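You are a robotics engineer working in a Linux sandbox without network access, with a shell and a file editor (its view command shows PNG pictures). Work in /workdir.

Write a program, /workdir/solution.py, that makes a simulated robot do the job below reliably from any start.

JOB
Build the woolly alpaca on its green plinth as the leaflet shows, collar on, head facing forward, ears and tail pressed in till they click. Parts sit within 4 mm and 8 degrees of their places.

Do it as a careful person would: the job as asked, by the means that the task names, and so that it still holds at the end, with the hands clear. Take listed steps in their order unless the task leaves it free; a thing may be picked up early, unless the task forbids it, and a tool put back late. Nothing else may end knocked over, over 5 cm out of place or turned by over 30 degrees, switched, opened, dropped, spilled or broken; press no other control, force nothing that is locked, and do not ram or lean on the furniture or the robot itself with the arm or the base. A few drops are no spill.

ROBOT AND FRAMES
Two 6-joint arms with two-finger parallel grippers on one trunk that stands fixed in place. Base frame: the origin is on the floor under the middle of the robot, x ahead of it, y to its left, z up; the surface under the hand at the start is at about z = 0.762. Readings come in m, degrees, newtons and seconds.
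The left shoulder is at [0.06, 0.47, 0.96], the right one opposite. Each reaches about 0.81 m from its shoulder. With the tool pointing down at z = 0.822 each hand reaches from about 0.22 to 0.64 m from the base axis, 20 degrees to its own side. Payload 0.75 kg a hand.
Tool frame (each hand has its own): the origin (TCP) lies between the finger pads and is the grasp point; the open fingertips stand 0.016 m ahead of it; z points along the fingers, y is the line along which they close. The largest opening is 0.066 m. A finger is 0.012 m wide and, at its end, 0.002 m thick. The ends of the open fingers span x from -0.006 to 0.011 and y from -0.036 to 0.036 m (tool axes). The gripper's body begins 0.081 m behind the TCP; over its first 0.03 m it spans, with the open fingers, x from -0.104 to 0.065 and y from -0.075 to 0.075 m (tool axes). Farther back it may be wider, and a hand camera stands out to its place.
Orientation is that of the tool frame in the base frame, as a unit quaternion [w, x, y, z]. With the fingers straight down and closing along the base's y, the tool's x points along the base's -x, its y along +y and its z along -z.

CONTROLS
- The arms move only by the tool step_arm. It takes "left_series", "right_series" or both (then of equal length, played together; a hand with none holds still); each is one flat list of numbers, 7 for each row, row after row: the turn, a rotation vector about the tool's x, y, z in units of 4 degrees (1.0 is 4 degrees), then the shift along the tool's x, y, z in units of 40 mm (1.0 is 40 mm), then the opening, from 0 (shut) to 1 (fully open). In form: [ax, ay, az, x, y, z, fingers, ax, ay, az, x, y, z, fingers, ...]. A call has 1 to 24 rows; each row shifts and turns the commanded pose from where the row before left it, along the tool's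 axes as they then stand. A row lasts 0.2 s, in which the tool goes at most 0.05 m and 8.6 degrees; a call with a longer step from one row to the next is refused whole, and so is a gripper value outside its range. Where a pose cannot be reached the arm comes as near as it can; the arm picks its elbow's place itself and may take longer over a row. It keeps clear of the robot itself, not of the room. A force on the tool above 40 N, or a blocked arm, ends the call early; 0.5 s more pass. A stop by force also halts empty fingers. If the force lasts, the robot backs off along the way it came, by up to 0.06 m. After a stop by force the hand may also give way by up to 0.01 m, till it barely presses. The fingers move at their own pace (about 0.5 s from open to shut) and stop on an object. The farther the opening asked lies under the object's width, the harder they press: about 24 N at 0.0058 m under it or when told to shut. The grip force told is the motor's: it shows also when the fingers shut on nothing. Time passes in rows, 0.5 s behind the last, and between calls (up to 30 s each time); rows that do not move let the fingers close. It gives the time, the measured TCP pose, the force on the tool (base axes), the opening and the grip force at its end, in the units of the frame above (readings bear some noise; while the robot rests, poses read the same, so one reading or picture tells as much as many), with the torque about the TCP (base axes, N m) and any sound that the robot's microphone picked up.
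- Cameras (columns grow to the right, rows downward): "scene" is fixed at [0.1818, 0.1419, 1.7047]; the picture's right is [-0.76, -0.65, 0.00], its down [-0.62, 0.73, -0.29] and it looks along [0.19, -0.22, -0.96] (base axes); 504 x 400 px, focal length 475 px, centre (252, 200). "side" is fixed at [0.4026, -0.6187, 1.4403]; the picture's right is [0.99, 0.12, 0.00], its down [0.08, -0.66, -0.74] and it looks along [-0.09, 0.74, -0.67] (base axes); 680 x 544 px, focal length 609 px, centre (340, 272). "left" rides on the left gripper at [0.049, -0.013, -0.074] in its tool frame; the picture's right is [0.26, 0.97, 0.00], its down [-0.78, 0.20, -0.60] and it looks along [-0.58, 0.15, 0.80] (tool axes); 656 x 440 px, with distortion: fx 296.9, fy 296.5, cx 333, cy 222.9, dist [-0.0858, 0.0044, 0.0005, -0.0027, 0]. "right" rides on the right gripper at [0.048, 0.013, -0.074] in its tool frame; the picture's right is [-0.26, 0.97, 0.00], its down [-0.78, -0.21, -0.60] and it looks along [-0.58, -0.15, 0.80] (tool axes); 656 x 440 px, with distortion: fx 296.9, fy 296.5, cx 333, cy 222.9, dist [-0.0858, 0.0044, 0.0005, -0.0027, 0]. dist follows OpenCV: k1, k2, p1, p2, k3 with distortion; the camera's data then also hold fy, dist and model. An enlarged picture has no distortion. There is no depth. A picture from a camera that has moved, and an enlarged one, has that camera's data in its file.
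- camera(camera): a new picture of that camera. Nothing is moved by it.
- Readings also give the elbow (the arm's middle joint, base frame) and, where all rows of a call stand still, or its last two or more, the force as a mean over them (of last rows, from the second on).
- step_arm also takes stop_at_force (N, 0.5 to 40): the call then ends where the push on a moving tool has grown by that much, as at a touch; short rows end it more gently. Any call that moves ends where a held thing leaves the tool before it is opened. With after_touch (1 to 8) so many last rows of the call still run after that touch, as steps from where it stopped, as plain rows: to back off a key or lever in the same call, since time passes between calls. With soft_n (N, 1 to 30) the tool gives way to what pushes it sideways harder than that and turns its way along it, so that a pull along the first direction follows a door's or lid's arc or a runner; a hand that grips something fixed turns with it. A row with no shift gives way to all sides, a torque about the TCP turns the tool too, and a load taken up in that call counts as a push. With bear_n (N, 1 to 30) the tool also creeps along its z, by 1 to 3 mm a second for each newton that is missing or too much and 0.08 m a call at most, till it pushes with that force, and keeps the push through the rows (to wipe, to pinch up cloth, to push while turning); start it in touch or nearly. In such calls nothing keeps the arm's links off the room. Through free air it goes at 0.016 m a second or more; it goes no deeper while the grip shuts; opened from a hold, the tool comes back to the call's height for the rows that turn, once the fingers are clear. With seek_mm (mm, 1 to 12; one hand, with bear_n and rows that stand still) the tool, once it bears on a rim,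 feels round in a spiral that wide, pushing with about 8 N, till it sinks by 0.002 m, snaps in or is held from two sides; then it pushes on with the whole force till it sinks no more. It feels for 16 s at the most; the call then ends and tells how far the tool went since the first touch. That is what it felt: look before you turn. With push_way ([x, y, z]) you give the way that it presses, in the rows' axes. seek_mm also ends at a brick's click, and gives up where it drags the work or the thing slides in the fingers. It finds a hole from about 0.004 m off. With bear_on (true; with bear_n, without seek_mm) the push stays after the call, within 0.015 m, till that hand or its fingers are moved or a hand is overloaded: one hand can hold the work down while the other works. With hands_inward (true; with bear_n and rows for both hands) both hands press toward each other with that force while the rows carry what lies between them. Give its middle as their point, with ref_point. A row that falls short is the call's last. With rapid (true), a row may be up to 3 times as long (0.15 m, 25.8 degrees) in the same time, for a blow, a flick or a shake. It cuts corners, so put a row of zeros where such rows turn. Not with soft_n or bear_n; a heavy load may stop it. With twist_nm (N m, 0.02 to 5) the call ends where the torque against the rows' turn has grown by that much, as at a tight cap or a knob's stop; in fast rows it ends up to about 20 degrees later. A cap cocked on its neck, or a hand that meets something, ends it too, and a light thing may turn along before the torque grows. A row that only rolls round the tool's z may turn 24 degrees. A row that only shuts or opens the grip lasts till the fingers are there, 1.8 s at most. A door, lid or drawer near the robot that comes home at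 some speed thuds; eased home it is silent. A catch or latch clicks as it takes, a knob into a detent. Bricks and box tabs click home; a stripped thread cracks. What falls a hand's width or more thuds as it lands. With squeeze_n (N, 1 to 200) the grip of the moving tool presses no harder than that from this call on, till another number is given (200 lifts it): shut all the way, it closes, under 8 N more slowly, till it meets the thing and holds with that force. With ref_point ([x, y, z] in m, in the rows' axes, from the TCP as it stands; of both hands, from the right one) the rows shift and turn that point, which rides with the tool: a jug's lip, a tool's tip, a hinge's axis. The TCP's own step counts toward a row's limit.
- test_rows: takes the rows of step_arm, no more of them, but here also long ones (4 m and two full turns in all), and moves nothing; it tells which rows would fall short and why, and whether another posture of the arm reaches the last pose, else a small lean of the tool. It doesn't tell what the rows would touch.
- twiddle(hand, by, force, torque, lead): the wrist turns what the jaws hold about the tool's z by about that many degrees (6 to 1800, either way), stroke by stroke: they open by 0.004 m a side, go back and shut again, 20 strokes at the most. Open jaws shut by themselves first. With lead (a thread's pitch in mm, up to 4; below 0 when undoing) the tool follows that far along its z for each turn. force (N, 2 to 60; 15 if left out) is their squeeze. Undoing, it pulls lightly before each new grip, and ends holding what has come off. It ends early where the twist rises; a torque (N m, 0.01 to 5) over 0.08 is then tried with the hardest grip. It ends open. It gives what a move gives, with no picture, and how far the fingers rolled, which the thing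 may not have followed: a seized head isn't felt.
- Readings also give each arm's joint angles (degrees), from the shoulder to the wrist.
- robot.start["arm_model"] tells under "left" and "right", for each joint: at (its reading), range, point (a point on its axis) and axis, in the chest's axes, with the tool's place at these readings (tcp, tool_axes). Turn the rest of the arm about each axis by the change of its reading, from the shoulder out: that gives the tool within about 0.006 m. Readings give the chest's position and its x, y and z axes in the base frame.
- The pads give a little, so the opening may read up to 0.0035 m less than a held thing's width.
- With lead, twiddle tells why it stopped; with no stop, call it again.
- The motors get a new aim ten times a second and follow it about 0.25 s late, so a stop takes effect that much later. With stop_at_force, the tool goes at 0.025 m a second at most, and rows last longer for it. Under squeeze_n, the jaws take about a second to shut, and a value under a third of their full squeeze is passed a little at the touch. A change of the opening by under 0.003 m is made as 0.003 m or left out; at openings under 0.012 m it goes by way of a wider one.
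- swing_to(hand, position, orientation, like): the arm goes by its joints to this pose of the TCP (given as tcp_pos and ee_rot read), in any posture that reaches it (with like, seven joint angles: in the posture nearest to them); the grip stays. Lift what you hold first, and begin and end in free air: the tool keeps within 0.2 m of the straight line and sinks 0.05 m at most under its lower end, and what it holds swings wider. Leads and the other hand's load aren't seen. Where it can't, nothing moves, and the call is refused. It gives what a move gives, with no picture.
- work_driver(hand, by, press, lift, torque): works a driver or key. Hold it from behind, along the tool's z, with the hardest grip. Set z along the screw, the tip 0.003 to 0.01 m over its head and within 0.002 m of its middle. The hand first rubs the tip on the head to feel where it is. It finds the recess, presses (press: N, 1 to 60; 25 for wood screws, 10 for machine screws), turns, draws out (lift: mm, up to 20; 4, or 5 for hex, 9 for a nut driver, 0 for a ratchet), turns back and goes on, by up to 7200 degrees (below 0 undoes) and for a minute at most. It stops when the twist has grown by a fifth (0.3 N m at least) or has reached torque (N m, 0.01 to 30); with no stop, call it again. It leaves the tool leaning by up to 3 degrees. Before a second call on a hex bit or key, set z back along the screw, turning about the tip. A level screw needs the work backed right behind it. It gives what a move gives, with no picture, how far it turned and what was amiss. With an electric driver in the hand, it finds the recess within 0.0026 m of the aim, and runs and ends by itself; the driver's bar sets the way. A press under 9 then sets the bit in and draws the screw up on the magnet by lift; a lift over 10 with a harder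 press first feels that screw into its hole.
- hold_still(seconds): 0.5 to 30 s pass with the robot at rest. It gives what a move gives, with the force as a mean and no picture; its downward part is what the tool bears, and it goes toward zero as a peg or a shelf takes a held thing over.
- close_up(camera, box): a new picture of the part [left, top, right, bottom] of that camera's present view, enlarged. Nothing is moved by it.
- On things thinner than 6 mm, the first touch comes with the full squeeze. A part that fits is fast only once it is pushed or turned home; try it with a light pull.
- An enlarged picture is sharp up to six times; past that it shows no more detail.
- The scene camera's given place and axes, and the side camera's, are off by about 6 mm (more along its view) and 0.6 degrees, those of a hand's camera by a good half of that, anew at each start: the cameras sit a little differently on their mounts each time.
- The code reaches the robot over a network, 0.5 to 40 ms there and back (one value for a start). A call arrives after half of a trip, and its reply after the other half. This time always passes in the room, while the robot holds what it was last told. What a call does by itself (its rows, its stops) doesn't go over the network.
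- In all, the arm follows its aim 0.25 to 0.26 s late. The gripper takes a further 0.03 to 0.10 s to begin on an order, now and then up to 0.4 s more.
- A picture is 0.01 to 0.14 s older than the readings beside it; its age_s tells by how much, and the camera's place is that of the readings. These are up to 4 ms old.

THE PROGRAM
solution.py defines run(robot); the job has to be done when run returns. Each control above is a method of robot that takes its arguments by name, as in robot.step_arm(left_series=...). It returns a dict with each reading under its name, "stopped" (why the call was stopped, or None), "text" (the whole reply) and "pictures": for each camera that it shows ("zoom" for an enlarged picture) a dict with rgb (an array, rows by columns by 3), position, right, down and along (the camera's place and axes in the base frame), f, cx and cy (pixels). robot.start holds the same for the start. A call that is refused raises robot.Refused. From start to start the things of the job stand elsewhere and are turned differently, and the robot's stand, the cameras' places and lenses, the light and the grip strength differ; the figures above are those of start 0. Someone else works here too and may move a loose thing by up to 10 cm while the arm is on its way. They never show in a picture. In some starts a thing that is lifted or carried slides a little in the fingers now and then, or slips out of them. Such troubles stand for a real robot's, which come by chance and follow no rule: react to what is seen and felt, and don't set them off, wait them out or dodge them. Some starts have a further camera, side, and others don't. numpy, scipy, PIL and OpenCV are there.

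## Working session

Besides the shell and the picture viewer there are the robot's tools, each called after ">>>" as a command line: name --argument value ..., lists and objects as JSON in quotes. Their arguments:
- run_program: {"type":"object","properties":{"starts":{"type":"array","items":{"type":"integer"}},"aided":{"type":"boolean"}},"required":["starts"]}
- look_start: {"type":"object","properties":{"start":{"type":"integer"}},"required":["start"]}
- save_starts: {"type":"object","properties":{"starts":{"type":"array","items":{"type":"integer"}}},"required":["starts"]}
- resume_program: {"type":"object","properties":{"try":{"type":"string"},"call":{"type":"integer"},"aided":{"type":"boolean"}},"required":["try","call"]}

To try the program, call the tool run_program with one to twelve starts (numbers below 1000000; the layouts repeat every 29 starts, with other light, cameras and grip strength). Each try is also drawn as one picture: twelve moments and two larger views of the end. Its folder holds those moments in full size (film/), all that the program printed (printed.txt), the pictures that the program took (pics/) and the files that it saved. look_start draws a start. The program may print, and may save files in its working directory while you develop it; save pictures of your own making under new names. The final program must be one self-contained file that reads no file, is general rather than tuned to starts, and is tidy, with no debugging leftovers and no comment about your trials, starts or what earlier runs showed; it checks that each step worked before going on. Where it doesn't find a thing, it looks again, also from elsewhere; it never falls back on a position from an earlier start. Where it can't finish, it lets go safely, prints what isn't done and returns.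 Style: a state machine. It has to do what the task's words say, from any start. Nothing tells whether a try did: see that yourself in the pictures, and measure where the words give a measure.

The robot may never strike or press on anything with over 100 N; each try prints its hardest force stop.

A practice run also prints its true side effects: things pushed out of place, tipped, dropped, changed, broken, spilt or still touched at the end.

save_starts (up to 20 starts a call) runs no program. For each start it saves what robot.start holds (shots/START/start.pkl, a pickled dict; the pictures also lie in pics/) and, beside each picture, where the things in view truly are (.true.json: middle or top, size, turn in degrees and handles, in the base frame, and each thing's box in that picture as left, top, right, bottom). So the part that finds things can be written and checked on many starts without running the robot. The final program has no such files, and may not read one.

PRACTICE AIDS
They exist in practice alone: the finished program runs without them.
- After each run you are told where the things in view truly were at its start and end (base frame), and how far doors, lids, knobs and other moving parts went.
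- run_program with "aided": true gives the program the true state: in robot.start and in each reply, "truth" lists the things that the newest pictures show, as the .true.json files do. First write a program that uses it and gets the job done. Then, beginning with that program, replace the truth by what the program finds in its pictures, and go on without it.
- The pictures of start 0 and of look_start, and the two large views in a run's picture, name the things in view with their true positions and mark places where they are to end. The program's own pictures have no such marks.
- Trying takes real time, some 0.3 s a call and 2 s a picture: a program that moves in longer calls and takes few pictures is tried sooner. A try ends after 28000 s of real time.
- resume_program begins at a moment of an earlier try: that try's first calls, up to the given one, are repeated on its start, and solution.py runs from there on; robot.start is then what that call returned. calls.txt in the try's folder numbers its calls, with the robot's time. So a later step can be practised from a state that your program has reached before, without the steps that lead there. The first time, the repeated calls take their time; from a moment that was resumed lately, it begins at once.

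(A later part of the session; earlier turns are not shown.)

```bash
cd /workdir && ls && wc -l src/*.py && cat build.py && python3 build.py tools && wc -l solution.py && cat dev/s.sh
```

```text
build.py
dev
lay0.png
lay1.png
mont.py
old
pics
plotlay.py
runs
shots
solution.py
src
start0
tab.py
tab2.py
   326 src/a_geometry.py
   341 src/b_vision.py
   173 src/c_parts.py
   353 src/d_arm.py
   343 src/e_plan.py
   170 src/f_search.py
   402 src/g_senses.py
   522 src/h_job.py
  2630 total
import glob,sys
src=''.join(open(f).read() for f in sorted(glob.glob('/workdir/src/*.py')))
open('/workdir/dev/lib.py','w').write(src)
if len(sys.argv)>1 and sys.argv[1]=='final': open('/workdir/solution.py','w').write(src)
elif len(sys.argv)>1: open('/workdir/solution.py','w').write(src+'\n\n'+''.join(open(f'/workdir/dev/{n}.py').read() for n in sys.argv[1:]))
2717 solution.py
#!/bin/bash
# summary of a run:  s.sh 015 [pattern]
for d in $(ls -d /workdir/runs/$1_start* | sort -V); do python3 - $d <<'P'
import sys,re
d=sys.argv[1];o=[]
for l in open(d+'/trace.txt'):
    m=re.match(r'\[(\d+)\] (.*)',l)
    if not m: o.append(l.strip()[:150]);continue
    n,t=m.groups();w=t.split()
    if w[0]=='PLAN': o.append('|%s %s%s%s'%(n,w[1],w[2][0].upper(),'>T' if w[4]=='table' else ''))
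    elif w[0]=='RESULT': o.append(('ok' if w[2]=='True' else 'BAD')+('' if w[-1]=='0' else 'm'+w[-1]))
    elif w[0]=='==' and w[1] in('SURVEY','RECOVER','GIVE_UP','INSPECT') and n!='0': o.append(w[1][:4]+n)
    elif w[0] in('HALTED','REFUSED','CRASH'): o.append(t[:70])
    elif w[0]=='REPLY': o.append(w[1] if w[2]=='None' else t[:80])
    elif w[0] in('locate','lock') and 'False' in t and 'no-'+w[1] not in o[-4:]: o.append('no-'+w[1])
    elif w[0]=='END': o.append('END%s w%d c%d'%(n,float(w[2]),float(w[4])))
print(d.split('/')[-1],' '.join(o))
P
cat $d/printed.txt | head -3
done
```

```bash
cd /workdir && cat src/h_job.py
```

```text
# ----------------------------------------------------------------------------------------------
# The job
# ----------------------------------------------------------------------------------------------

PRESS_FORCES = (6, 11, 15, 18, 21, 24, 27, 30)
WRIGGLES = (0, 0, 1 / 3, -1 / 3, 2 / 3, -2 / 3, 1, -1)
EAR_SHOULDER = 20.5 * MM
MOST_MISSES, MOST_TRIES, MOST_SURVEYS, MOST_STATES = 6, 14, 30, 900


class State(Enum):
    SURVEY = auto()
    FORESEE = auto()
    EXAMINE = auto()
    CHOOSE = auto()
    REACH = auto()
    TAKE = auto()
    CARRY = auto()
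    ALIGN = auto()
    INSERT = auto()
    PRESS = auto()
    RELEASE = auto()
    CHECK = auto()
    RECOVER = auto()
    INSPECT = auto()
    GIVE_UP = auto()
    DONE = auto()


def offset_from(seat, part):
    """How far the part's leading point is from its place in the seat, and by what angle the part is askew."""
    entry = np.array(HANDLING[part.name].entry) * MM
    local = inverse(seat_pose(seat)) @ part.world
    askew = norm(rot_log(local[:3, :3])) if HANDLING[part.name].turns == 1 else angle_between(local[:3, 2], UP)
    return apply(local, entry) - entry, askew


class Job:
    """Builds the alpaca: each state is a method that gives the next one."""

    def __init__(self, robot):
        self.place = Workplace(robot)
        self.seated, self.tries, self.surveys, self.inspections = {}, Counter(), 0, 0
        self.part = self.grasp = self.setting = self.eye = None
        self.misses, self.within_reach = 0, {}

    @property
    def arm(self):
        return self.grasp.arm

    @property
    def holding(self):
        return self.grasp is not None and self.arm.held is not None

    def run(self):
        state = State.SURVEY
        for count in itertools.count():
            if state is State.DONE:
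                return
            if count >= MOST_STATES:
                state = State.GIVE_UP
            try:
                state = getattr(self, state.name.lower())()
            except (Halted, self.place.robot.Refused):
                state = State.DONE if state is State.GIVE_UP else State.RECOVER

    # What is to be done

    def open_steps(self):
        """The steps that are not done: the kind of part, and its free seats."""
        steps = []
        for name, base, holes in STEPS:
            taken = [seat.local[:3, 3] for seat in self.seated.values() if seat.name == name]
            free = [hole for hole in holes if all(norm(np.array(hole) * MM - place) > MM for place in taken)]
            if free:
                steps.append((name, seats_on(name, self.place.named(base)[0], free)))
        return steps

    def loose(self, name):
        return [t for t in self.place.named(name) if t not in self.seated]

    def planner(self, part):
        return Planner(part, self.place.things, self.place.arms)

    def stages(self, seat):
        """Supposes a part in the seat. Gives for each later one how awkward its seat is, that seat, and what stands then."""
        things = [t for t in self.place.things if t.name not in HANDLING or t in self.seated]
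        built = {seat.name: Frame(seat.name, seat.local, seat.base, SHAPES[seat.name])}
        things.append(built[seat.name])
        for name, seats in self.open_steps():
            seats = [s._replace(base=built.get(s.base.name, s.base)) for s in seats
                     if name != "leg" and (name != seat.name or norm((s.local - seat.local)[:3, 3]) > MM)]
            while seats:
                planner = Planner(Frame(name, shape=SHAPES[name]), things, self.place.arms)
                costs = [min((option[0] for option in planner.suitable([s])), default=10) for s in seats]
                hardest = seats.pop(int(np.argmax(costs)))
                yield max(costs), hardest, list(things)
                built[name] = Frame(name, hardest.local, hardest.base, SHAPES[name])
                things.append(built[name])

    def ranked(self, name, seats):
        """The seats, those first that leave the most room for what comes later."""
        if name == "leg":
            source = np.mean([middle(t) for t in self.loose(name)], axis=0)
            shoulder = min((arm.origin for arm in self.place.arms), key=lambda origin: norm(origin - source))
            return sorted(seats, key=lambda seat: -norm(seat_pose(seat)[:3, 3] - shoulder))
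        return sorted(seats, key=lambda seat: sum(stage[0] for stage in self.stages(seat)) if len(seats) > 1 else 0)

    def uncertain(self, step):
        """The parts for later steps that are not known to stay within reach while the alpaca grows."""
        return [t for t in self.place.things if t.name in HANDLING and t.name not in ("leg", "body", step)
                and t.parent is None and self.tries[t, step] < 5
                and (t not in self.within_reach or norm(middle(t) - self.within_reach[t]) > 0.008)]

    def neighbours(self, part, within):
        """The loose parts near the part, nearest first."""
        points = apply(part.world, part.shape.cloud(4))
        gaps = {t: Solids([t]).distances(points, within).min() for t in self.place.things
                if t.name in HANDLING and t is not part and t.parent is None}
        return sorted((t for t, gap in gaps.items() if gap < within), key=gaps.get)

    def burden(self, part):
        """The loose parts that lie on the part."""
        return [t for t in self.neighbours(part, 3 * MM)
                if t.name in SMALL and raised(t) > 3 * MM and middle(t)[2] > middle(part)[2] + 3 * MM]

    def options(self, name, seats):
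        """Ways to get on with a step, the best first: cost, grasp, setting and part."""
        parts = [t for t in self.loose(name) if t not in self.place.lost]
        begun = [t for t in parts if t.parent is seats[0].base]
        if begun:
            parts, seats = begun[:1], [min(seats, key=lambda seat: norm((seat.local - begun[0].local)[:3, 3])
                                           + 0.01 * offset_from(seat, begun[0])[1])]
        free = [t for t in parts if not self.burden(t)]
        for seat in self.ranked(name, seats):
            for limit in (7.0, 14.0):
                yield min(((*self.planner(t).direct([seat], limit), t) for t in free),
                          key=lambda option: option[0], default=(0, None))
                for part in free if self.tries[name, "moved"] < 2 * len(parts) + 3 and limit < 10 else ():
                    yield *self.planner(part).detour([seat], self.place.free_spots(part)), part
        for part in parts:
            for thing in self.burden(part) + self.neighbours(part, 0.035):
                yield *self.planner(thing).detour([], self.place.free_spots(thing)), thing

    # Looking at the work

    def look_at_part(self, arm, radius):
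        """Looks at the part from a hand; tells whether it is there."""
        part, root = self.part, self.part.chain()[-1]
        shot = self.place.snap(arm, ball(apply(part.world, hub(part)), radius))
        scores = self.place.study([shot], list(dict.fromkeys([root, part])))
        return scores.get(part, 0) > FOUND + 0.1 * (part.name != "tail") and scores.get(root, 1) > FOUND - 0.1

    def miss_part(self):
        """Notes that the part is not where it was thought to be; gives the next state."""
        if self.part.parent is None:
            self.place.mirages.append((self.part.name, apply(self.part.world, hub(self.part))))
            self.place.lose(self.part)
        return State.SURVEY

    def upset(self):
        """Whether the pictures have shown that something was moved."""
        self.tries["upset"] += self.place.upset
        return self.place.upset and self.tries["upset"] < MOST_TRIES

    def look_at_work(self, seat=None):
        """Looks at the part, and at the mouth of a seat, from its hand and from the watching one."""
        place, handling = self.place, HANDLING[self.part.name]
        points, targets = [ball(p, 0.012) for p in apply(self.part.world, self.part.shape.cloud(20))], [self.part]
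        if seat is not None and seat.base is not TABLE:
            points.append(ball(apply(seat_pose(seat), (handling.entry + handling.mouth * UP) * MM), 0.03))
            targets.insert(0, seat.base.chain()[-1])
        if self.holding:
            place.belief.loosen(self.part, 0.04 * jolt(self.part))
        shots = [place.snap(self.arm, np.vstack(points))]
        if self.eye is not None and seat is not None:
            shots.append(place.snap(self.eye, np.vstack(points), 6))
        return place.study(shots, targets)

    def seat_is_there(self, scores):
        base = self.setting.seat.base
        seen = [scores[t] for t in self.place.family(base.chain()[-1]) if t in scores and t is not self.part]
        return base is TABLE or (bool(seen) and scores.get(base, max(seen)) > FOUND)

    def hold(self):
        """The present hold, as the pictures have shown it."""
        return self.grasp.hold._replace(pose=inverse(self.part.local))

    def aim(self, height):
        """The tool's goal, and its leading point, for the part that high above its seat."""
        goal = shifted(seat_pose(self.setting.seat, self.setting.turn), height * UP) @ inverse(self.part.local)
        entry = self.grasp.hold.grip if self.setting.seat.base is TABLE else np.array(HANDLING[self.part.name].entry) * MM
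        return goal, apply(self.part.local, entry)

    def height(self):
        return -self.arm.miss(*self.aim(0.0))[2]

    def mouth(self):
        return 0.0 if self.setting.seat.base is TABLE else HANDLING[self.part.name].mouth * MM

    def slipped_out(self):
        return self.arm.width < 0.5 * self.grasp.hold.width * MM

    def put_back(self):
        """Lets the part go where it was taken from."""
        arm = self.arm
        self.place.travel(arm, self.grasp.hover)
        arm.line(arm.pose_at(self.grasp.angles)[:3, 3] + 3 * MM * UP - arm.tool.world[:3, 3], 0.012)
        arm.grip(self.grasp.opening)
        arm.held = None
        self.place.lose(self.part)
        arm.line(0.04 * UP, 0.015)

    # The states

    def survey(self):
        """Finds out where everything is: from overhead, and from the hands for what that doesn't show."""
        place = self.place
        self.surveys, self.eye = self.surveys + 1, None
        if self.surveys > MOST_SURVEYS:
            return State.GIVE_UP
        if self.holding:
            place.travel(self.arm, self.grasp.hover)
        for arm in sorted(place.arms, key=lambda a: -a.tool.world[2, 3]) * 2:
            place.park(arm)
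        place.take_stock(place.survey_shot())
        for arm in place.arms:
            if arm not in place.calibrated and place.named("plinth")[0] not in place.lost:
                place.calibrate(arm)
        wanted = [t for t in place.lost if t.parent is None and (t.name != "parts rack" or self.surveys == 1)
                  and self.tries[t, "sought"] < 3]
        if wanted:
            self.tries.update((t, "sought") for t in wanted)
            place.sweep(wanted)
        self.seated, place.upset = {t: seat for t, seat in self.seated.items() if t.parent is seat.base}, False
        if len(place.calibrated) < len(place.arms):
            return State.SURVEY
        return State.CARRY if self.holding else State.CHOOSE

    def foresee(self):
        """Moves a loose part now, if the grown alpaca would keep the hands from it when its turn comes."""
        steps = self.open_steps()
        seat = self.ranked(*next(step for step in steps if step[0] != "leg"))[0]
        stages = {stage[1].name: stage[1:] for stage in self.stages(seat)}
        for part in self.uncertain(steps[0][0]):
            self.tries[part, steps[0][0]] += 1
            seat, things = stages.get(part.name, (None, []))
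            later = Planner(part, things, self.place.arms)
            if seat is None or self.burden(part) or later.easiest(7) < 7:
                self.within_reach[part] = middle(part)
                continue
            self.part = part
            if not self.tries[part, "examined"]:
                return State.EXAMINE
            _, grasp, setting = self.planner(part).detour([seat], self.place.free_spots(part), later)
            if grasp:
                self.grasp, self.setting = grasp, setting
                return State.REACH
            self.tries[part, steps[0][0]] += 5
        return State.CHOOSE

    def examine(self):
        """Looks closely at a part that seems hard to take; it may not lie as it was seen from afar."""
        place, part = self.place, self.part
        self.tries[part, "examined"] += 1
        arms = sorted(place.arms, key=lambda arm: norm(middle(part) - arm.origin))
        views = [(swing, elevation, 0, 0.2) for elevation in (75, 62, 50) for swing in (0, 25, -25)]
        for arm in arms if self.tries[part, "examined"] % 2 else arms[::-1]:
            if place.view(arm, middle(part), views, part):
                place.belief.loosen(part, 0.3 * jolt(part))
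                return State.CHOOSE if self.look_at_part(arm, 0.06) else self.miss_part()
        return State.SURVEY

    def choose(self):
        """Picks the next part, and the way to bring it to its seat or to a better place on the table."""
        steps = self.open_steps()
        if not steps:
            return State.INSPECT
        name, seats = steps[0]
        if self.upset():
            return State.SURVEY
        if seats[0].base not in self.place.lost and self.uncertain(name):
            return State.FORESEE
        self.tries[name, len(seats)] += 1
        if self.tries[name, len(seats)] > MOST_TRIES:
            return State.GIVE_UP
        if seats[0].base not in self.place.lost:
            for option in self.options(name, seats):
                if option[1] is not None:
                    _, self.grasp, self.setting, self.part = option
                    self.tries[name, "moved"] += self.setting.seat.base is TABLE
                    return State.REACH
        parts = [t for t in self.loose(name) if t not in self.place.lost]
        if not parts or self.tries[name, len(seats)] % 2 == 0:
            return State.SURVEY
        self.part = min(parts, key=lambda part: self.tries[part, "examined"])
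        return State.EXAMINE

    def reach(self):
        """Brings the open hand over the part, and down around it."""
        place, arm, part, hold = self.place, self.arm, self.part, self.grasp.hold
        self.eye, arm.opening = None, self.grasp.opening
        if clearance(arm, self.grasp.angles, arm.opening, Solids(place.other(arm).limbs), tips=False) < 0.02:
            place.park(place.other(arm))
        place.travel(arm, self.grasp.hover)
        place.belief.loosen(part, 0.05 * jolt(part))
        if not self.look_at_part(arm, 0.06):
            return self.miss_part()
        if self.upset():
            return State.SURVEY
        for above in (0.012, 0.0):
            goal = part.world @ hold.pose
            angles = arm.posture_near(goal, arm.angles)
            if angles is None or self.planner(part).try_grasp(arm, hold, angles)[1] is None:
                arm.line(0.025 * UP)
                return State.CHOOSE
            if above and not (arm.settle(shifted(goal, above * UP), FINGERTIP, 1.5 * MM)
                              and self.look_at_part(arm, 0.04)):
                return State.RECOVER
        arm.settle(shifted(goal, 0.006 * UP), FINGERTIP, 1.2 * MM, 0.008, 4)
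        arm.settle(goal, FINGERTIP, 1.1 * MM, 0.004, 3, push=0)
        miss = arm.miss(goal, FINGERTIP)
        return State.TAKE if norm(miss[:2]) < 2.7 * MM and miss[2] > -4.5 * MM else State.RECOVER

    def take(self):
        """Shuts the fingers, checks that they hold the part, and lifts it clear."""
        place, arm, part, hold = self.place, self.arm, self.part, self.grasp.hold
        arm.grip(0)
        if not -5 * MM < arm.width - hold.width * MM < 3.5 * MM:
            arm.grip(self.grasp.opening)
            place.belief.loosen(part, jolt(part))
            return State.RECOVER
        carrier, arm.held, arm.clicked, self.misses = part.parent, part, False, 0
        part.hang_on(arm.tool)
        part.local = shifted(part.local, (0, -apply(part.local, hold.grip)[1], 0))
        place.belief.restart(part, 0.2 * jolt(part))
        if carrier is not None:
            place.belief.loosen(carrier.chain()[-1], 0.15 * jolt(carrier.chain()[-1]))
        if carrier is self.setting.seat.base and self.height() < self.mouth() - 4 * MM:
            return State.INSERT
        arm.rise(0.006 if carrier is None else 0.018, 0.005)
        arm.line(max(arm.pose_at(self.grasp.hover)[2, 3] - arm.tool.world[2, 3], 0.02) * UP)
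        self.look_at_work()
        return State.RECOVER if self.slipped_out() else State.CARRY

    def carry(self):
        """Takes the part over its seat, with the other hand posted to watch."""
        place, arm, seat = self.place, self.arm, self.setting.seat
        planner = self.planner(self.part)
        seats = [seat] if seat.base not in place.lost and self.misses <= MOST_MISSES else []
        self.setting = (planner.setting(arm, self.hold(), seats)[1]
                        or planner.put_down(arm, self.hold(), place.free_spots(self.part, 12)))
        if self.setting is None:
            self.put_back()
            return State.SURVEY
        seat, eye, handling = self.setting.seat, place.other(arm), HANDLING[self.part.name]
        mouth = apply(seat_pose(seat), (handling.entry + (handling.mouth + 8) * UP) * MM)
        pegs = [apply(leg.world, (0, 0, 0.068)) for leg in place.named("leg")]
        points = np.array(pegs) if seat.name == "body" else ball(mouth, 0.005)
        postures = [self.setting.angles, self.setting.hover]
        self.eye = eye if seat.base is not TABLE and place.watch(eye, arm, postures, points) else None
        if self.eye is None:
            place.park(eye)
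        place.travel(arm, self.setting.hover)
        return State.ALIGN

    def align(self):
        """Lines the part up just above the mouth of its seat, by what the two cameras show."""
        arm, seat = self.arm, self.setting.seat
        for above in (0.007, 0.003) if seat.base is not TABLE else (0.004,):
            scores = self.look_at_work(seat)
            if self.slipped_out():
                return State.RECOVER
            if not self.seat_is_there(scores) or self.upset():
                arm.line(0.03 * UP)
                return State.SURVEY
            angles = arm.posture_near(self.aim(0.0)[0], arm.angles)
            if angles is None or norm(arm.miss(*self.aim(0.0))[3:]) > 6 * DEG and self.misses < 4:
                self.misses += 1
                arm.line(0.015 * UP)
                return State.CARRY
            arm.settle(*self.aim(self.mouth() + above), max(0.2 * above, 0.6 * MM))
        return State.INSERT

    def insert(self):
        """Lowers the part in short, light moves, and wriggles it where it sticks. Where it stays on the rim, it is
        lifted and lined up anew; one that stands firm in the mouth is let go, to settle by itself."""
        arm, mouth, stalls, turn = self.arm, self.mouth(), 0, self.setting.turn
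        for _ in range(50):
            height = self.height()
            wriggle = HANDLING[self.part.name].wriggle * DEG * (2.5 * MM < height < mouth - 1.2 * MM)
            if height < 0.7 * MM or stalls >= (len(WRIGGLES) if wriggle else 3):
                break
            stride = 0.0022 if height > mouth - 5 * MM else 0.004 if height < 0.02 else 0.008
            turn = turn if stalls else self.setting.turn
            self.setting = self.setting._replace(turn=turn + WRIGGLES[stalls] * wriggle)
            arm.nudge(*self.aim(max(height - stride, -MM)), push=min(0.01 + 0.8 * stalls, 3))
            stalls = stalls + 1 if height - self.height() < 0.25 * min(stride, height) else 0
        self.setting = self.setting._replace(turn=turn if stalls else self.setting.turn)
        if self.slipped_out():
            return State.RECOVER
        firm = self.part.name in ("neck", "body", "head") and self.misses >= 2
        if mouth and self.height() > mouth - (1.2 * MM if firm else 4 * MM):
            self.misses += 1
            arm.settle(*self.aim(max(mouth, self.height()) + 4 * MM), 1.5 * MM, tries=2, push=0)
            return State.ALIGN if self.misses <= MOST_MISSES else State.CARRY
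        return State.PRESS if self.part.name in SMALL and mouth else State.RELEASE

    def press(self):
        """Presses an ear or the tail straight down, harder and harder, till it clicks.
        An ear is first taken by its tapering tip, where the fingers cannot slide down it."""
        arm, part = self.arm, self.part
        if part.name == "ear":
            standing, tool = part.world, arm.tool.world
            shoulder = apply(standing, EAR_SHOULDER * UP)[2] - TABLE_Z - lowest_tip(tool, 0)
            for rise in shoulder, shoulder - 3 * MM, 0.0:
                arm.grip(self.setting.opening)
                arm.rise(rise - 2 * MM + arm.miss(tool, FINGERTIP)[2], 0.008)
                arm.settle(shifted(tool, rise * UP), FINGERTIP, 0.8 * MM, tries=5, push=0)
                arm.grip(0)
                if arm.width > 4 * MM:
                    break
            part.local = inverse(arm.tool.world) @ standing
        for force in PRESS_FORCES:
            if arm.clicked or self.height() < -9 * MM:
                break
            arm.nudge(*self.aim(self.height() - MM), push=force)
        arm.nudge(*self.aim(self.height()), push=0)
        return State.RELEASE

    def release(self):
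        """Opens the fingers and draws them straight up, or back from under a part that stands on an edge."""
        place, arm, part, seat = self.place, self.arm, self.part, self.setting.seat
        arm.grip(self.setting.opening)
        part.hang_on(None if seat.base is TABLE else seat.base)
        arm.held = None
        if seat.name == "edge":
            arm.line(-0.045 * arm.tool.world[:3, 2], 0.008)
            arm.line(0.03 * UP)
            part.local = toppled(part)
            place.belief.restart(part, jolt(part))
            return State.SURVEY
        if seat.base is TABLE:
            part.local = seat_pose(seat, self.setting.turn)
        else:
            part.local = seat.local
            place.belief.loosen(seat.base.chain()[-1], 0.06 * jolt(seat.base.chain()[-1]))
        place.belief.restart(part, (0.01 if arm.clicked else 0.3) * jolt(part))
        arm.rise(0.014, 0.007)
        arm.line(max(arm.pose_at(self.setting.hover)[2, 3] - arm.tool.world[2, 3] + 0.01, 0.025) * UP)
        return State.CHECK

    def check(self):
        """Looks whether the part sits where it should; an ear or the tail has to have clicked, too."""
        part, seat, clicked = self.part, self.setting.seat, self.arm.clicked and self.part.name in SMALL
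        score = self.look_at_work(seat).get(part, 0)
        if clicked and seat.base is not TABLE:
            self.seated[part], part.local = seat, seat.local
        elif score < FOUND - 0.1 * (part.name == "tail"):
            self.place.lose(part)
            return State.SURVEY
        elif seat.base is not TABLE:
            offset, askew = offset_from(seat, part)
            if norm(offset) < 2.5 * MM and askew < 6 * DEG and (part.name not in SMALL or self.tries[part, "set"] >= 3):
                self.seated[part] = seat
            else:
                self.tries[part, "set"] += 1
        return State.CHOOSE

    def recover(self):
        """After a stop, a slip or a miss: gets the hand clear, and finds out how things stand."""
        self.tries["recover"] += 1
        if self.grasp is None or self.tries["recover"] > 4 * MOST_TRIES:
            return State.SURVEY if self.grasp is None else State.GIVE_UP
        arm = self.arm
        if self.holding:
            arm.grip(0)
        if self.holding and self.slipped_out():
            arm.held, arm.opening = None, self.grasp.opening
            self.place.lose(self.part)
        if arm.tool.world[2, 3] < TABLE_Z + 0.3:
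            arm.rise(0.012, 0.006)
            arm.line(0.04 * UP)
        return State.SURVEY

    def inspect(self):
        """Looks the finished alpaca over from both sides, and parks the arms."""
        place, centre = self.place, middle(self.place.named("body")[0]) + 0.02 * UP
        self.inspections += 1
        for part in self.seated:
            place.belief.loosen(part, 0.1 * jolt(part))
        views = [(swing, elevation, 0, 0.3) for elevation in (25, 40) for swing in (0, 20, -20)]
        shots = [place.snap(arm, ball(centre, 0.14)) for arm in place.arms if place.view(arm, centre, views)]
        scores = place.study(shots, place.named("plinth")) if shots else {}
        amiss = [part for part, seat in self.seated.items()
                 if scores.get(part, 1) < FOUND - 0.1 or norm(offset_from(seat, part)[0]) > 3.5 * MM]
        if amiss and self.inspections < 3:
            top = [part for part in amiss if part.name in SMALL and scores.get(part, 0) > FOUND]
            if not top:
                return State.SURVEY
            del self.seated[top[0]]
            return State.CHOOSE
        for arm in place.arms * 2:
            place.park(arm)
        if amiss:
            print("Not done: these parts may not sit right:", ", ".join(part.name for part in amiss))
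        return State.DONE

    def give_up(self):
        """Puts down what is held, parks the arms and tells what is missing."""
        print("Not done:", ", ".join(name for name, _ in self.open_steps()) or "the last inspection")
        if self.holding:
            self.put_back()
        for arm in self.place.arms * 2:
            self.place.park(arm)
        return State.DONE


def run(robot):
    Job(robot).run()
```

>>> run_program --starts '[14,20,21,26,10,11,12,13]' --aided true

```text
start 14: the program ran to its end; ended at 691 s after 648 calls; force stops 0; side effects: none; picture: runs/018_start14/film.png
truly, at the start (base frame, m): alpaca plinth middle [0.507, 0.04, 0.773], turned -87.0 degrees; alpaca leg middle [0.357, 0.288, 0.811], turned -89.0 degrees; alpaca leg middle [0.411, 0.289, 0.811], turned -89.0 degrees; alpaca leg middle [0.358, 0.24, 0.811], turned -89.0 degrees; alpaca leg middle [0.412, 0.241, 0.811], turned -89.0 degrees; alpaca body middle [0.276, 0.147, 0.786], turned -86.0 degrees; alpaca neck middle [0.269, 0.029, 0.803], turned 83.0 degrees; beaded collar middle [0.335, 0.029, 0.767], turned -114.0 degrees; alpaca head middle [0.579, -0.132, 0.778], turned -25.0 degrees; alpaca ear middle [0.28, -0.077, 0.768], turned -65.0 degrees; alpaca ear middle [0.372, -0.048, 0.768], turned 78.0 degrees; pompom tail middle [0.341, -0.092, 0.771], turned -37.0 degrees; parts rack middle [0.415, -0.1, 0.774], turned -90.0 degrees; leg rack middle [0.385, 0.265, 0.774], turned -89.0 degrees; woolly alpaca leaflet middle [0.736, 0.099, 0.895], turned -90.0 degrees; folder middle [0.345, 0.579, 0.81], turned -88.0 degrees
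truly, at the end (base frame, m): alpaca plinth middle [0.505, 0.04, 0.773], turned -87.0 degrees; alpaca leg middle [0.49, 0.08, 0.809], turned 141.0 degrees; alpaca leg middle [0.495, 0.0, 0.809], turned 121.0 degrees; alpaca leg middle [0.516, 0.081, 0.809], turned 142.0 degrees; alpaca leg middle [0.521, 0.001, 0.809], turned 107.0 degrees; alpaca body middle [0.505, 0.041, 0.86], turned 94.0 degrees; alpaca neck middle [0.502, 0.08, 0.91], turned 4.0 degrees; beaded collar middle [0.502, 0.081, 0.887], turned -95.0 degrees; alpaca head middle [0.501, 0.092, 0.954], turned 95.0 degrees; alpaca ear middle [0.512, 0.078, 0.98], turned -122.0 degrees; alpaca ear middle [0.493, 0.076, 0.98], turned -165.0 degrees; pompom tail middle [0.508, -0.005, 0.89], turned 143.0 degrees; folder middle [0.345, 0.579, 0.81], turned -88.0 degrees; folder middle [0.345, 0.583, 0.8], turned -93.0 degrees; folder middle [0.345, 0.601, 0.79], turned -85.0 degrees; folder middle [0.345, 0.591, 0.778], turned -92.0 degrees

start 20: the program ran to its end; ended at 797 s after 673 calls; force stops 0; side effects: none; picture: runs/018_start20/film.png
truly, at the start (base frame, m): alpaca plinth middle [0.465, 0.047, 0.773], turned -90.0 degrees; alpaca leg middle [0.506, 0.218, 0.811], turned -72.0 degrees; alpaca leg middle [0.557, 0.235, 0.811], turned -72.0 degrees; alpaca leg middle [0.52, 0.173, 0.811], turned -72.0 degrees; alpaca leg middle [0.572, 0.189, 0.811], turned -72.0 degrees; alpaca body middle [0.389, 0.232, 0.786], turned -61.0 degrees; alpaca neck middle [0.575, -0.179, 0.803], turned 131.0 degrees; beaded collar middle [0.351, -0.128, 0.767], turned -177.0 degrees; alpaca head middle [0.39, -0.039, 0.778], turned -90.0 degrees; alpaca ear middle [0.383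, -0.188, 0.768], turned -125.0 degrees; alpaca ear middle [0.466, -0.07, 0.768], turned 166.0 degrees; pompom tail middle [0.588, -0.117, 0.771], turned 30.0 degrees; leg rack middle [0.539, 0.204, 0.774], turned -72.0 degrees; parts rack middle [0.476, -0.125, 0.774], turned -90.0 degrees
truly, at the end (base frame, m): alpaca plinth middle [0.466, 0.045, 0.773], turned -90.0 degrees; alpaca leg middle [0.453, 0.085, 0.809], turned -43.0 degrees; alpaca leg middle [0.479, 0.085, 0.809], turned -119.0 degrees; alpaca leg middle [0.453, 0.005, 0.809], turned -43.0 degrees; alpaca leg middle [0.48, 0.005, 0.809], turned -60.0 degrees; alpaca body middle [0.466, 0.045, 0.86], turned 90.0 degrees; alpaca neck middle [0.466, 0.085, 0.91], turned 90.0 degrees; beaded collar middle [0.465, 0.085, 0.887], turned 153.0 degrees; alpaca head middle [0.466, 0.097, 0.954], turned 90.0 degrees; alpaca ear middle [0.475, 0.082, 0.98], turned -179.0 degrees; alpaca ear middle [0.482, -0.088, 0.768], turned -116.0 degrees; pompom tail middle [0.466, -0.001, 0.89], turned -89.0 degrees; folder middle [0.395, 0.529, 0.81], turned -88.0 degrees; folder middle [0.395, 0.533, 0.8], turned -93.0 degrees
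Not done: ear

start 21: the program ran to its end; ended at 678 s after 616 calls; force stops 0; side effects: none; picture: runs/018_start21/film.png
truly, at the start (base frame, m): alpaca plinth middle [0.485, 0.03, 0.773], turned -90.0 degrees; alpaca leg middle [0.449, 0.21, 0.811], turned -61.0 degrees; alpaca leg middle [0.497, 0.236, 0.811], turned -61.0 degrees; alpaca leg middle [0.473, 0.168, 0.811], turned -61.0 degrees; alpaca leg middle [0.52, 0.194, 0.811], turned -61.0 degrees; alpaca body middle [0.337, 0.146, 0.786], turned -93.0 degrees; alpaca neck middle [0.309, -0.138, 0.803], turned -154.0 degrees; beaded collar middle [0.387, 0.009, 0.767], turned 132.0 degrees; alpaca head middle [0.308, -0.029, 0.778], turned -116.0 degrees; alpaca ear middle [0.42, -0.142, 0.768], turned -96.0 degrees; alpaca ear middle [0.552, 0.004, 0.768], turned 154.0 degrees; pompom tail middle [0.373, -0.042, 0.771], turned -132.0 degrees; parts rack middle [0.48, -0.122, 0.774], turned -89.0 degrees; leg rack middle [0.485, 0.202, 0.774], turned -61.0 degrees
truly, at the end (base frame, m): alpaca plinth middle [0.485, 0.029, 0.773], turned -90.0 degrees; alpaca leg middle [0.473, -0.011, 0.809], turned 164.0 degrees; alpaca leg middle [0.472, 0.069, 0.809], turned -88.0 degrees; alpaca leg middle [0.499, -0.011, 0.809], turned 173.0 degrees; alpaca leg middle [0.498, 0.069, 0.809], turned -59.0 degrees; alpaca body middle [0.485, 0.029, 0.86], turned 90.0 degrees; alpaca neck middle [0.485, 0.069, 0.91], turned 0.0 degrees; beaded collar middle [0.486, 0.07, 0.887], turned 118.0 degrees; alpaca head middle [0.485, 0.081, 0.954], turned 90.0 degrees; alpaca ear middle [0.476, 0.066, 0.98], turned -168.0 degrees; alpaca ear middle [0.495, 0.066, 0.98], turned -99.0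 degrees; pompom tail middle [0.486, -0.017, 0.89], turned 63.0 degrees; folder middle [0.395, 0.529, 0.81], turned -88.0 degrees; folder middle [0.395, 0.533, 0.8], turned -93.0 degrees; folder middle [0.395, 0.551, 0.79], turned -85.0 degrees; folder middle [0.395, 0.541, 0.778], turned -92.0 degrees

start 26: the program ran to its end; ended at 711 s after 664 calls; force stops 0; side effects: none; picture: runs/018_start26/film.png
truly, at the start (base frame, m): alpaca plinth middle [0.487, 0.054, 0.773], turned 90.0 degrees; alpaca leg middle [0.473, 0.248, 0.811], turned -88.0 degrees; alpaca leg middle [0.527, 0.25, 0.811], turned -88.0 degrees; alpaca leg middle [0.474, 0.2, 0.811], turned -88.0 degrees; alpaca leg middle [0.528, 0.202, 0.811], turned -88.0 degrees; alpaca body middle [0.334, 0.039, 0.786], turned 172.0 degrees; alpaca neck middle [0.546, -0.153, 0.803], turned -108.0 degrees; beaded collar middle [0.592, 0.007, 0.767], turned -112.0 degrees; alpaca head middle [0.318, -0.163, 0.778], turned 113.0 degrees; alpaca ear middle [0.382, 0.143, 0.768], turned 54.0 degrees; alpaca ear middle [0.5, -0.11, 0.768], turned 107.0 degrees; pompom tail middle [0.403, -0.031, 0.771], turned -12.0 degrees; parts rack middle [0.484, -0.172, 0.774], turned -73.0 degrees; leg rack middle [0.501, 0.225, 0.774], turned -88.0 degrees
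truly, at the end (base frame, m): alpaca plinth middle [0.487, 0.054, 0.773], turned 90.0 degrees; alpaca leg middle [0.5, 0.014, 0.809], turned 30.0 degrees; alpaca leg middle [0.5, 0.094, 0.809], turned -103.0 degrees; alpaca leg middle [0.474, 0.014, 0.809], turned 46.0 degrees; alpaca leg middle [0.474, 0.094, 0.809], turned -58.0 degrees; alpaca body middle [0.487, 0.055, 0.86], turned 90.0 degrees; alpaca neck middle [0.487, 0.095, 0.91], turned 0.0 degrees; beaded collar middle [0.487, 0.095, 0.887], turned -51.0 degrees; alpaca head middle [0.487, 0.107, 0.954], turned 91.0 degrees; alpaca ear middle [0.497, 0.092, 0.98], turned 153.0 degrees; alpaca ear middle [0.478, 0.092, 0.98], turned -47.0 degrees; pompom tail middle [0.487, 0.009, 0.89], turned -113.0 degrees; folder middle [0.395, 0.529, 0.81], turned -88.0 degrees; folder middle [0.395, 0.533, 0.8], turned -93.0 degrees; folder middle [0.395, 0.551, 0.79], turned -85.0 degrees; folder middle [0.395, 0.541, 0.778], turned -92.0 degrees

start 10: the program ran to its end; ended at 607 s after 601 calls; force stops 0; side effects: none; picture: runs/018_start10/film.png
truly, at the start (base frame, m): alpaca plinth middle [0.421, 0.011, 0.773], turned 25.0 degrees; alpaca leg middle [0.389, 0.218, 0.811], turned -125.0 degrees; alpaca leg middle [0.434, 0.187, 0.811], turned -125.0 degrees; alpaca leg middle [0.362, 0.179, 0.811], turned -125.0 degrees; alpaca leg middle [0.406, 0.148, 0.811], turned -125.0 degrees; alpaca body middle [0.545, 0.199, 0.786], turned 93.0 degrees; alpaca neck middle [0.535, -0.03, 0.803], turned 1.0 degrees; beaded collar middle [0.27, -0.022, 0.767], turned 153.0 degrees; alpaca head middle [0.266, 0.157, 0.778], turned 118.0 degrees; alpaca ear middle [0.294, -0.179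, 0.768], turned -158.0 degrees; alpaca ear middle [0.333, -0.235, 0.768], turned -91.0 degrees; pompom tail middle [0.531, -0.167, 0.771], turned -156.0 degrees; parts rack middle [0.415, -0.2, 0.774], turned -90.0 degrees; leg rack middle [0.398, 0.183, 0.774], turned -125.0 degrees; woolly alpaca leaflet middle [0.733, -0.064, 0.895], turned -96.0 degrees; folder middle [0.345, 0.479, 0.81], turned -88.0 degrees
truly, at the end (base frame, m): alpaca plinth middle [0.422, 0.01, 0.773], turned 24.0 degrees; alpaca leg middle [0.391, -0.018, 0.809], turned -142.0 degrees; alpaca leg middle [0.38, 0.005, 0.809], turned -143.0 degrees; alpaca leg middle [0.453, 0.038, 0.809], turned -127.0 degrees; alpaca leg middle [0.464, 0.015, 0.809], turned -110.0 degrees; alpaca body middle [0.422, 0.01, 0.86], turned -156.0 degrees; alpaca neck middle [0.385, -0.006, 0.91], turned 24.0 degrees; beaded collar middle [0.386, -0.007, 0.887], turned 163.0 degrees; alpaca head middle [0.375, -0.011, 0.954], turned -157.0 degrees; alpaca ear middle [0.385, 0.003, 0.98], turned -82.0 degrees; alpaca ear middle [0.392, -0.014, 0.98], turned -124.0 degrees; pompom tail middle [0.464, 0.029, 0.89], turned -107.0 degrees; folder middle [0.345, 0.479, 0.81], turned -88.0 degrees; folder middle [0.345, 0.483, 0.8], turned -93.0 degrees; folder middle [0.345, 0.501, 0.79], turned -85.0 degrees; folder middle [0.345, 0.491, 0.778], turned -92.0 degrees

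start 11: the program ran to its end; ended at 735 s after 763 calls; force stops 0; side effects: none; picture: runs/018_start11/film.png
truly, at the start (base frame, m): alpaca plinth middle [0.461, -0.103, 0.773], turned -65.0 degrees; alpaca leg middle [0.456, 0.121, 0.811], turned -73.0 degrees; alpaca leg middle [0.508, 0.137, 0.811], turned -73.0 degrees; alpaca leg middle [0.47, 0.075, 0.811], turned -73.0 degrees; alpaca leg middle [0.522, 0.091, 0.811], turned -73.0 degrees; alpaca body middle [0.318, 0.198, 0.786], turned 2.0 degrees; alpaca neck middle [0.312, 0.039, 0.803], turned 174.0 degrees; beaded collar middle [0.262, -0.256, 0.767], turned -152.0 degrees; alpaca head middle [0.309, -0.154, 0.778], turned 42.0 degrees; alpaca ear middle [0.27, 0.096, 0.768], turned 89.0 degrees; alpaca ear middle [0.379, 0.019, 0.768], turned 5.0 degrees; pompom tail middle [0.311, -0.006, 0.771], turned -19.0 degrees; leg rack middle [0.489, 0.106, 0.774], turned -73.0 degrees; folder middle [0.345, 0.429, 0.81], turned -88.0 degrees; folder middle [0.345, 0.433, 0.8], turned -93.0 degrees; parts rack middle [0.415, -0.25, 0.774], turned -90.0 degrees
truly, at the end (base frame, m): alpaca plinth middle [0.461, -0.102, 0.773], turned -65.0 degrees; alpaca leg middle [0.432, -0.071, 0.809], turned 53.0 degrees; alpaca leg middle [0.456, -0.06, 0.809], turned -6.0 degrees; alpaca leg middle [0.49, -0.132, 0.809], turned -5.0 degrees; alpaca leg middle [0.466, -0.143, 0.809], turned -110.0 degrees; alpaca body middle [0.461, -0.102, 0.86], turned -64.0 degrees; alpaca neck middle [0.478, -0.138, 0.91], turned 116.0 degrees; beaded collar middle [0.478, -0.138, 0.887], turned 96.0 degrees; alpaca head middle [0.484, -0.149, 0.954], turned -65.0 degrees; alpaca ear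 middle [0.486, -0.131, 0.98], turned 137.0 degrees; alpaca ear middle [0.469, -0.139, 0.98], turned -167.0 degrees; pompom tail middle [0.441, -0.06, 0.89], turned -111.0 degrees; folder middle [0.345, 0.429, 0.81], turned -88.0 degrees; folder middle [0.345, 0.433, 0.8], turned -93.0 degrees; folder middle [0.345, 0.451, 0.79], turned -85.0 degrees; folder middle [0.345, 0.441, 0.778], turned -92.0 degrees

start 12: the program ran to its end; ended at 1136 s after 998 calls; force stops 0; side effects: none; picture: runs/018_start12/film.png
truly, at the start (base frame, m): alpaca plinth middle [0.427, -0.125, 0.773], turned -90.0 degrees; alpaca leg middle [0.419, 0.107, 0.811], turned -110.0 degrees; alpaca leg middle [0.47, 0.088, 0.811], turned -110.0 degrees; alpaca leg middle [0.403, 0.062, 0.811], turned -110.0 degrees; alpaca leg middle [0.453, 0.043, 0.811], turned -110.0 degrees; alpaca body middle [0.296, -0.076, 0.786], turned -136.0 degrees; alpaca neck middle [0.355, -0.19, 0.803], turned 78.0 degrees; beaded collar middle [0.519, -0.208, 0.767], turned 101.0 degrees; alpaca head middle [0.541, -0.107, 0.778], turned 118.0 degrees; alpaca ear middle [0.484, -0.019, 0.768], turned 115.0 degrees; alpaca ear middle [0.499, -0.26, 0.768], turned 170.0 degrees; pompom tail middle [0.27, -0.279, 0.771], turned 69.0 degrees; leg rack middle [0.436, 0.075, 0.774], turned -110.0 degrees; parts rack middle [0.452, -0.323, 0.774], turned -101.0 degrees; folder middle [0.345, 0.379, 0.81], turned -88.0 degrees; folder middle [0.345, 0.383, 0.8], turned -93.0 degrees
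truly, at the end (base frame, m): alpaca plinth middle [0.427, -0.126, 0.773], turned -90.0 degrees; alpaca leg middle [0.414, -0.166, 0.809], turned -4.0 degrees; alpaca leg middle [0.414, -0.086, 0.809], turned -91.0 degrees; alpaca leg middle [0.44, -0.086, 0.809], turned -26.0 degrees; alpaca leg middle [0.44, -0.166, 0.809], turned -2.0 degrees; alpaca body middle [0.427, -0.126, 0.86], turned -90.0 degrees; alpaca neck middle [0.427, -0.166, 0.91], turned -179.0 degrees; beaded collar middle [0.427, -0.166, 0.888], turned 57.0 degrees; alpaca head middle [0.427, -0.178, 0.954], turned -90.0 degrees; alpaca ear middle [0.437, -0.163, 0.98], turned 92.0 degrees; alpaca ear middle [0.418, -0.163, 0.98], turned -108.0 degrees; pompom tail middle [0.427, -0.08, 0.89], turned -128.0 degrees; paste tub lid middle [0.36, 0.652, 0.908], turned -90.0 degrees; folder middle [0.345, 0.379, 0.81], turned -88.0 degrees; folder middle [0.345, 0.383, 0.8], turned -93.0 degrees; folder middle [0.345, 0.401, 0.79], turned -85.0 degrees
Not done: head

start 13: the program ran to its end; ended at 669 s after 632 calls; force stops 0; side effects: none; picture: runs/018_start13/film.png
truly, at the start (base frame, m): alpaca plinth middle [0.435, -0.02, 0.773], turned -90.0 degrees; alpaca leg middle [0.46, 0.194, 0.811], turned -71.0 degrees; alpaca leg middle [0.511, 0.212, 0.811], turned -71.0 degrees; alpaca leg middle [0.476, 0.149, 0.811], turned -71.0 degrees; alpaca leg middle [0.527, 0.167, 0.811], turned -71.0 degrees; alpaca body middle [0.539, -0.105, 0.786], turned 99.0 degrees; alpaca neck middle [0.316, -0.014, 0.803], turned -107.0 degrees; beaded collar middle [0.338, -0.077, 0.767], turned -34.0 degrees; alpaca head middle [0.261, -0.184, 0.778], turned -176.0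 degrees; alpaca ear middle [0.537, -0.203, 0.768], turned 32.0 degrees; alpaca ear middle [0.43, -0.133, 0.768], turned 138.0 degrees; pompom tail middle [0.431, 0.086, 0.771], turned -3.0 degrees; parts rack middle [0.415, -0.2, 0.774], turned -90.0 degrees; leg rack middle [0.494, 0.18, 0.774], turned -71.0 degrees; woolly alpaca leaflet middle [0.7, -0.017, 0.895], turned -87.0 degrees; folder middle [0.345, 0.479, 0.81], turned -88.0 degrees
truly, at the end (base frame, m): alpaca plinth middle [0.436, -0.023, 0.773], turned -89.0 degrees; alpaca leg middle [0.449, 0.017, 0.809], turned 146.0 degrees; alpaca leg middle [0.423, 0.017, 0.809], turned -179.0 degrees; alpaca leg middle [0.45, -0.063, 0.809], turned -176.0 degrees; alpaca leg middle [0.424, -0.063, 0.809], turned -44.0 degrees; alpaca body middle [0.436, -0.023, 0.86], turned 91.0 degrees; alpaca neck middle [0.436, 0.017, 0.91], turned -179.0 degrees; beaded collar middle [0.435, 0.018, 0.887], turned -36.0 degrees; alpaca head middle [0.436, 0.029, 0.954], turned 90.0 degrees; alpaca ear middle [0.445, 0.014, 0.98], turned 101.0 degrees; alpaca ear middle [0.43, -0.133, 0.768], turned 138.0 degrees; pompom tail middle [0.437, -0.069, 0.89], turned 141.0 degrees; folder middle [0.345, 0.479, 0.81], turned -88.0 degrees; folder middle [0.345, 0.483, 0.8], turned -93.0 degrees; folder middle [0.345, 0.501, 0.79], turned -85.0 degrees; folder middle [0.345, 0.491, 0.778], turned -92.0 degrees
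Not done: ear
```

```bash
cd /workdir && bash dev/s.sh 018
```

```text
018_start10 |41 legR ok |99 legL ok |145 legL ok |195 legL ok |238 bodyL ok |282 tailR snap ok |330 neckR ok |371 collarR ok |427 headL>T |452 headR ok |489 earR snap ok |542 earR snap ok INSP595 END601 w1043 c100
018_start11 |42 legR ok |80 legR BAD SURV127 |141 legR BAD SURV155 |169 legR BAD SURV186 |200 legR BAD SURV214 |228 legR BAD SURV243 |257 legR BAD SURV272 |286 legR ok |305 legL ok |346 legL ok |398 bodyL ok |437 tailR snap ok |486 neckR ok |531 collarR ok |587 headR ok |629 earL snap okm1 |702 earR snap ok INSP757 END763 w1220 c107
018_start12 |35 legR ok |75 legR ok |115 legL ok |157 legL ok |204 bodyR ok |240 tailR snap ok |284 neckR ok |326 collarR ok |376 headR SURV378 |391 headR>T |421 headR ok |469 earL snap HALTED out of reach RECO563 SURV565 |578 earR BAD |606 earR BAD |636 earR BAD |668 earR ok |695 earR SURV698 no-ear |712 earR snap ok INSP766 SURV770 no-head SURV813 SURV856 SURV897 SURV910 no-head SURV921 SURV932 SURV943 SURV954 no-head SURV965 SURV976 SURV987 GIVE998 END998 w1864 c326
Not done: head
018_start13 |42 legL ok |87 legL ok |129 legL ok |175 legL ok |215 bodyR ok |256 tailL snap ok |311 neckL ok |354 collarL ok |396 headR ok |440 earR SURV442 |458 earR snap ok |507 earR>T SURV510 |526 earR>T SURV529 |544 earR>T SURV547 |562 earR>T SURV565 |580 earR>T SURV583 SURV600 SURV617 GIVE632 END632 w1146 c166
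Not done: ear
018_start14 |40 legL ok |87 legL ok |134 legL ok |174 legL ok |217 bodyL ok |255 tailL snap ok |312 neckL ok |362 collarL ok |409 headR>T |444 headL ok |486 earR snap ok |537 earL>T |541 earL>T |574 earL snap ok INSP624 HALTED out of reach RECO625 SURV628 INSP642 END648 w1076 c90
018_start20 |42 earL>T RECO55 SURV59 |74 earR>T |77 legL ok |114 legL ok |155 legL ok |197 legL ok |240 bodyL ok |279 tailR snap ok |327 neckR ok |373 collarL ok |424 headR>T |454 headL ok |490 earR SURV492 |508 earR snap ok SURV555 SURV573 SURV590 SURV607 SURV624 SURV641 SURV658 GIVE673 END673 w1319 c249
Not done: ear
018_start21 |44 earL>T |80 legL ok |126 legL ok |173 legL ok |212 legL ok |253 bodyL ok |295 tailR snap ok |340 neckR ok |391 collarL ok |435 headL ok |471 earR snap ok |531 earR>T |562 earR snap ok INSP610 END616 w1087 c113
018_start26 |43 collarL>T |76 legL ok |115 legL ok |161 legL ok |205 legL ok |244 bodyL ok |290 tailR snap ok |337 neckR ok |386 collarL ok |428 headL ok |469 earL snap ok |523 earR>T |550 earR BAD |627 earL snap ok INSP658 END664 w1158 c116
```

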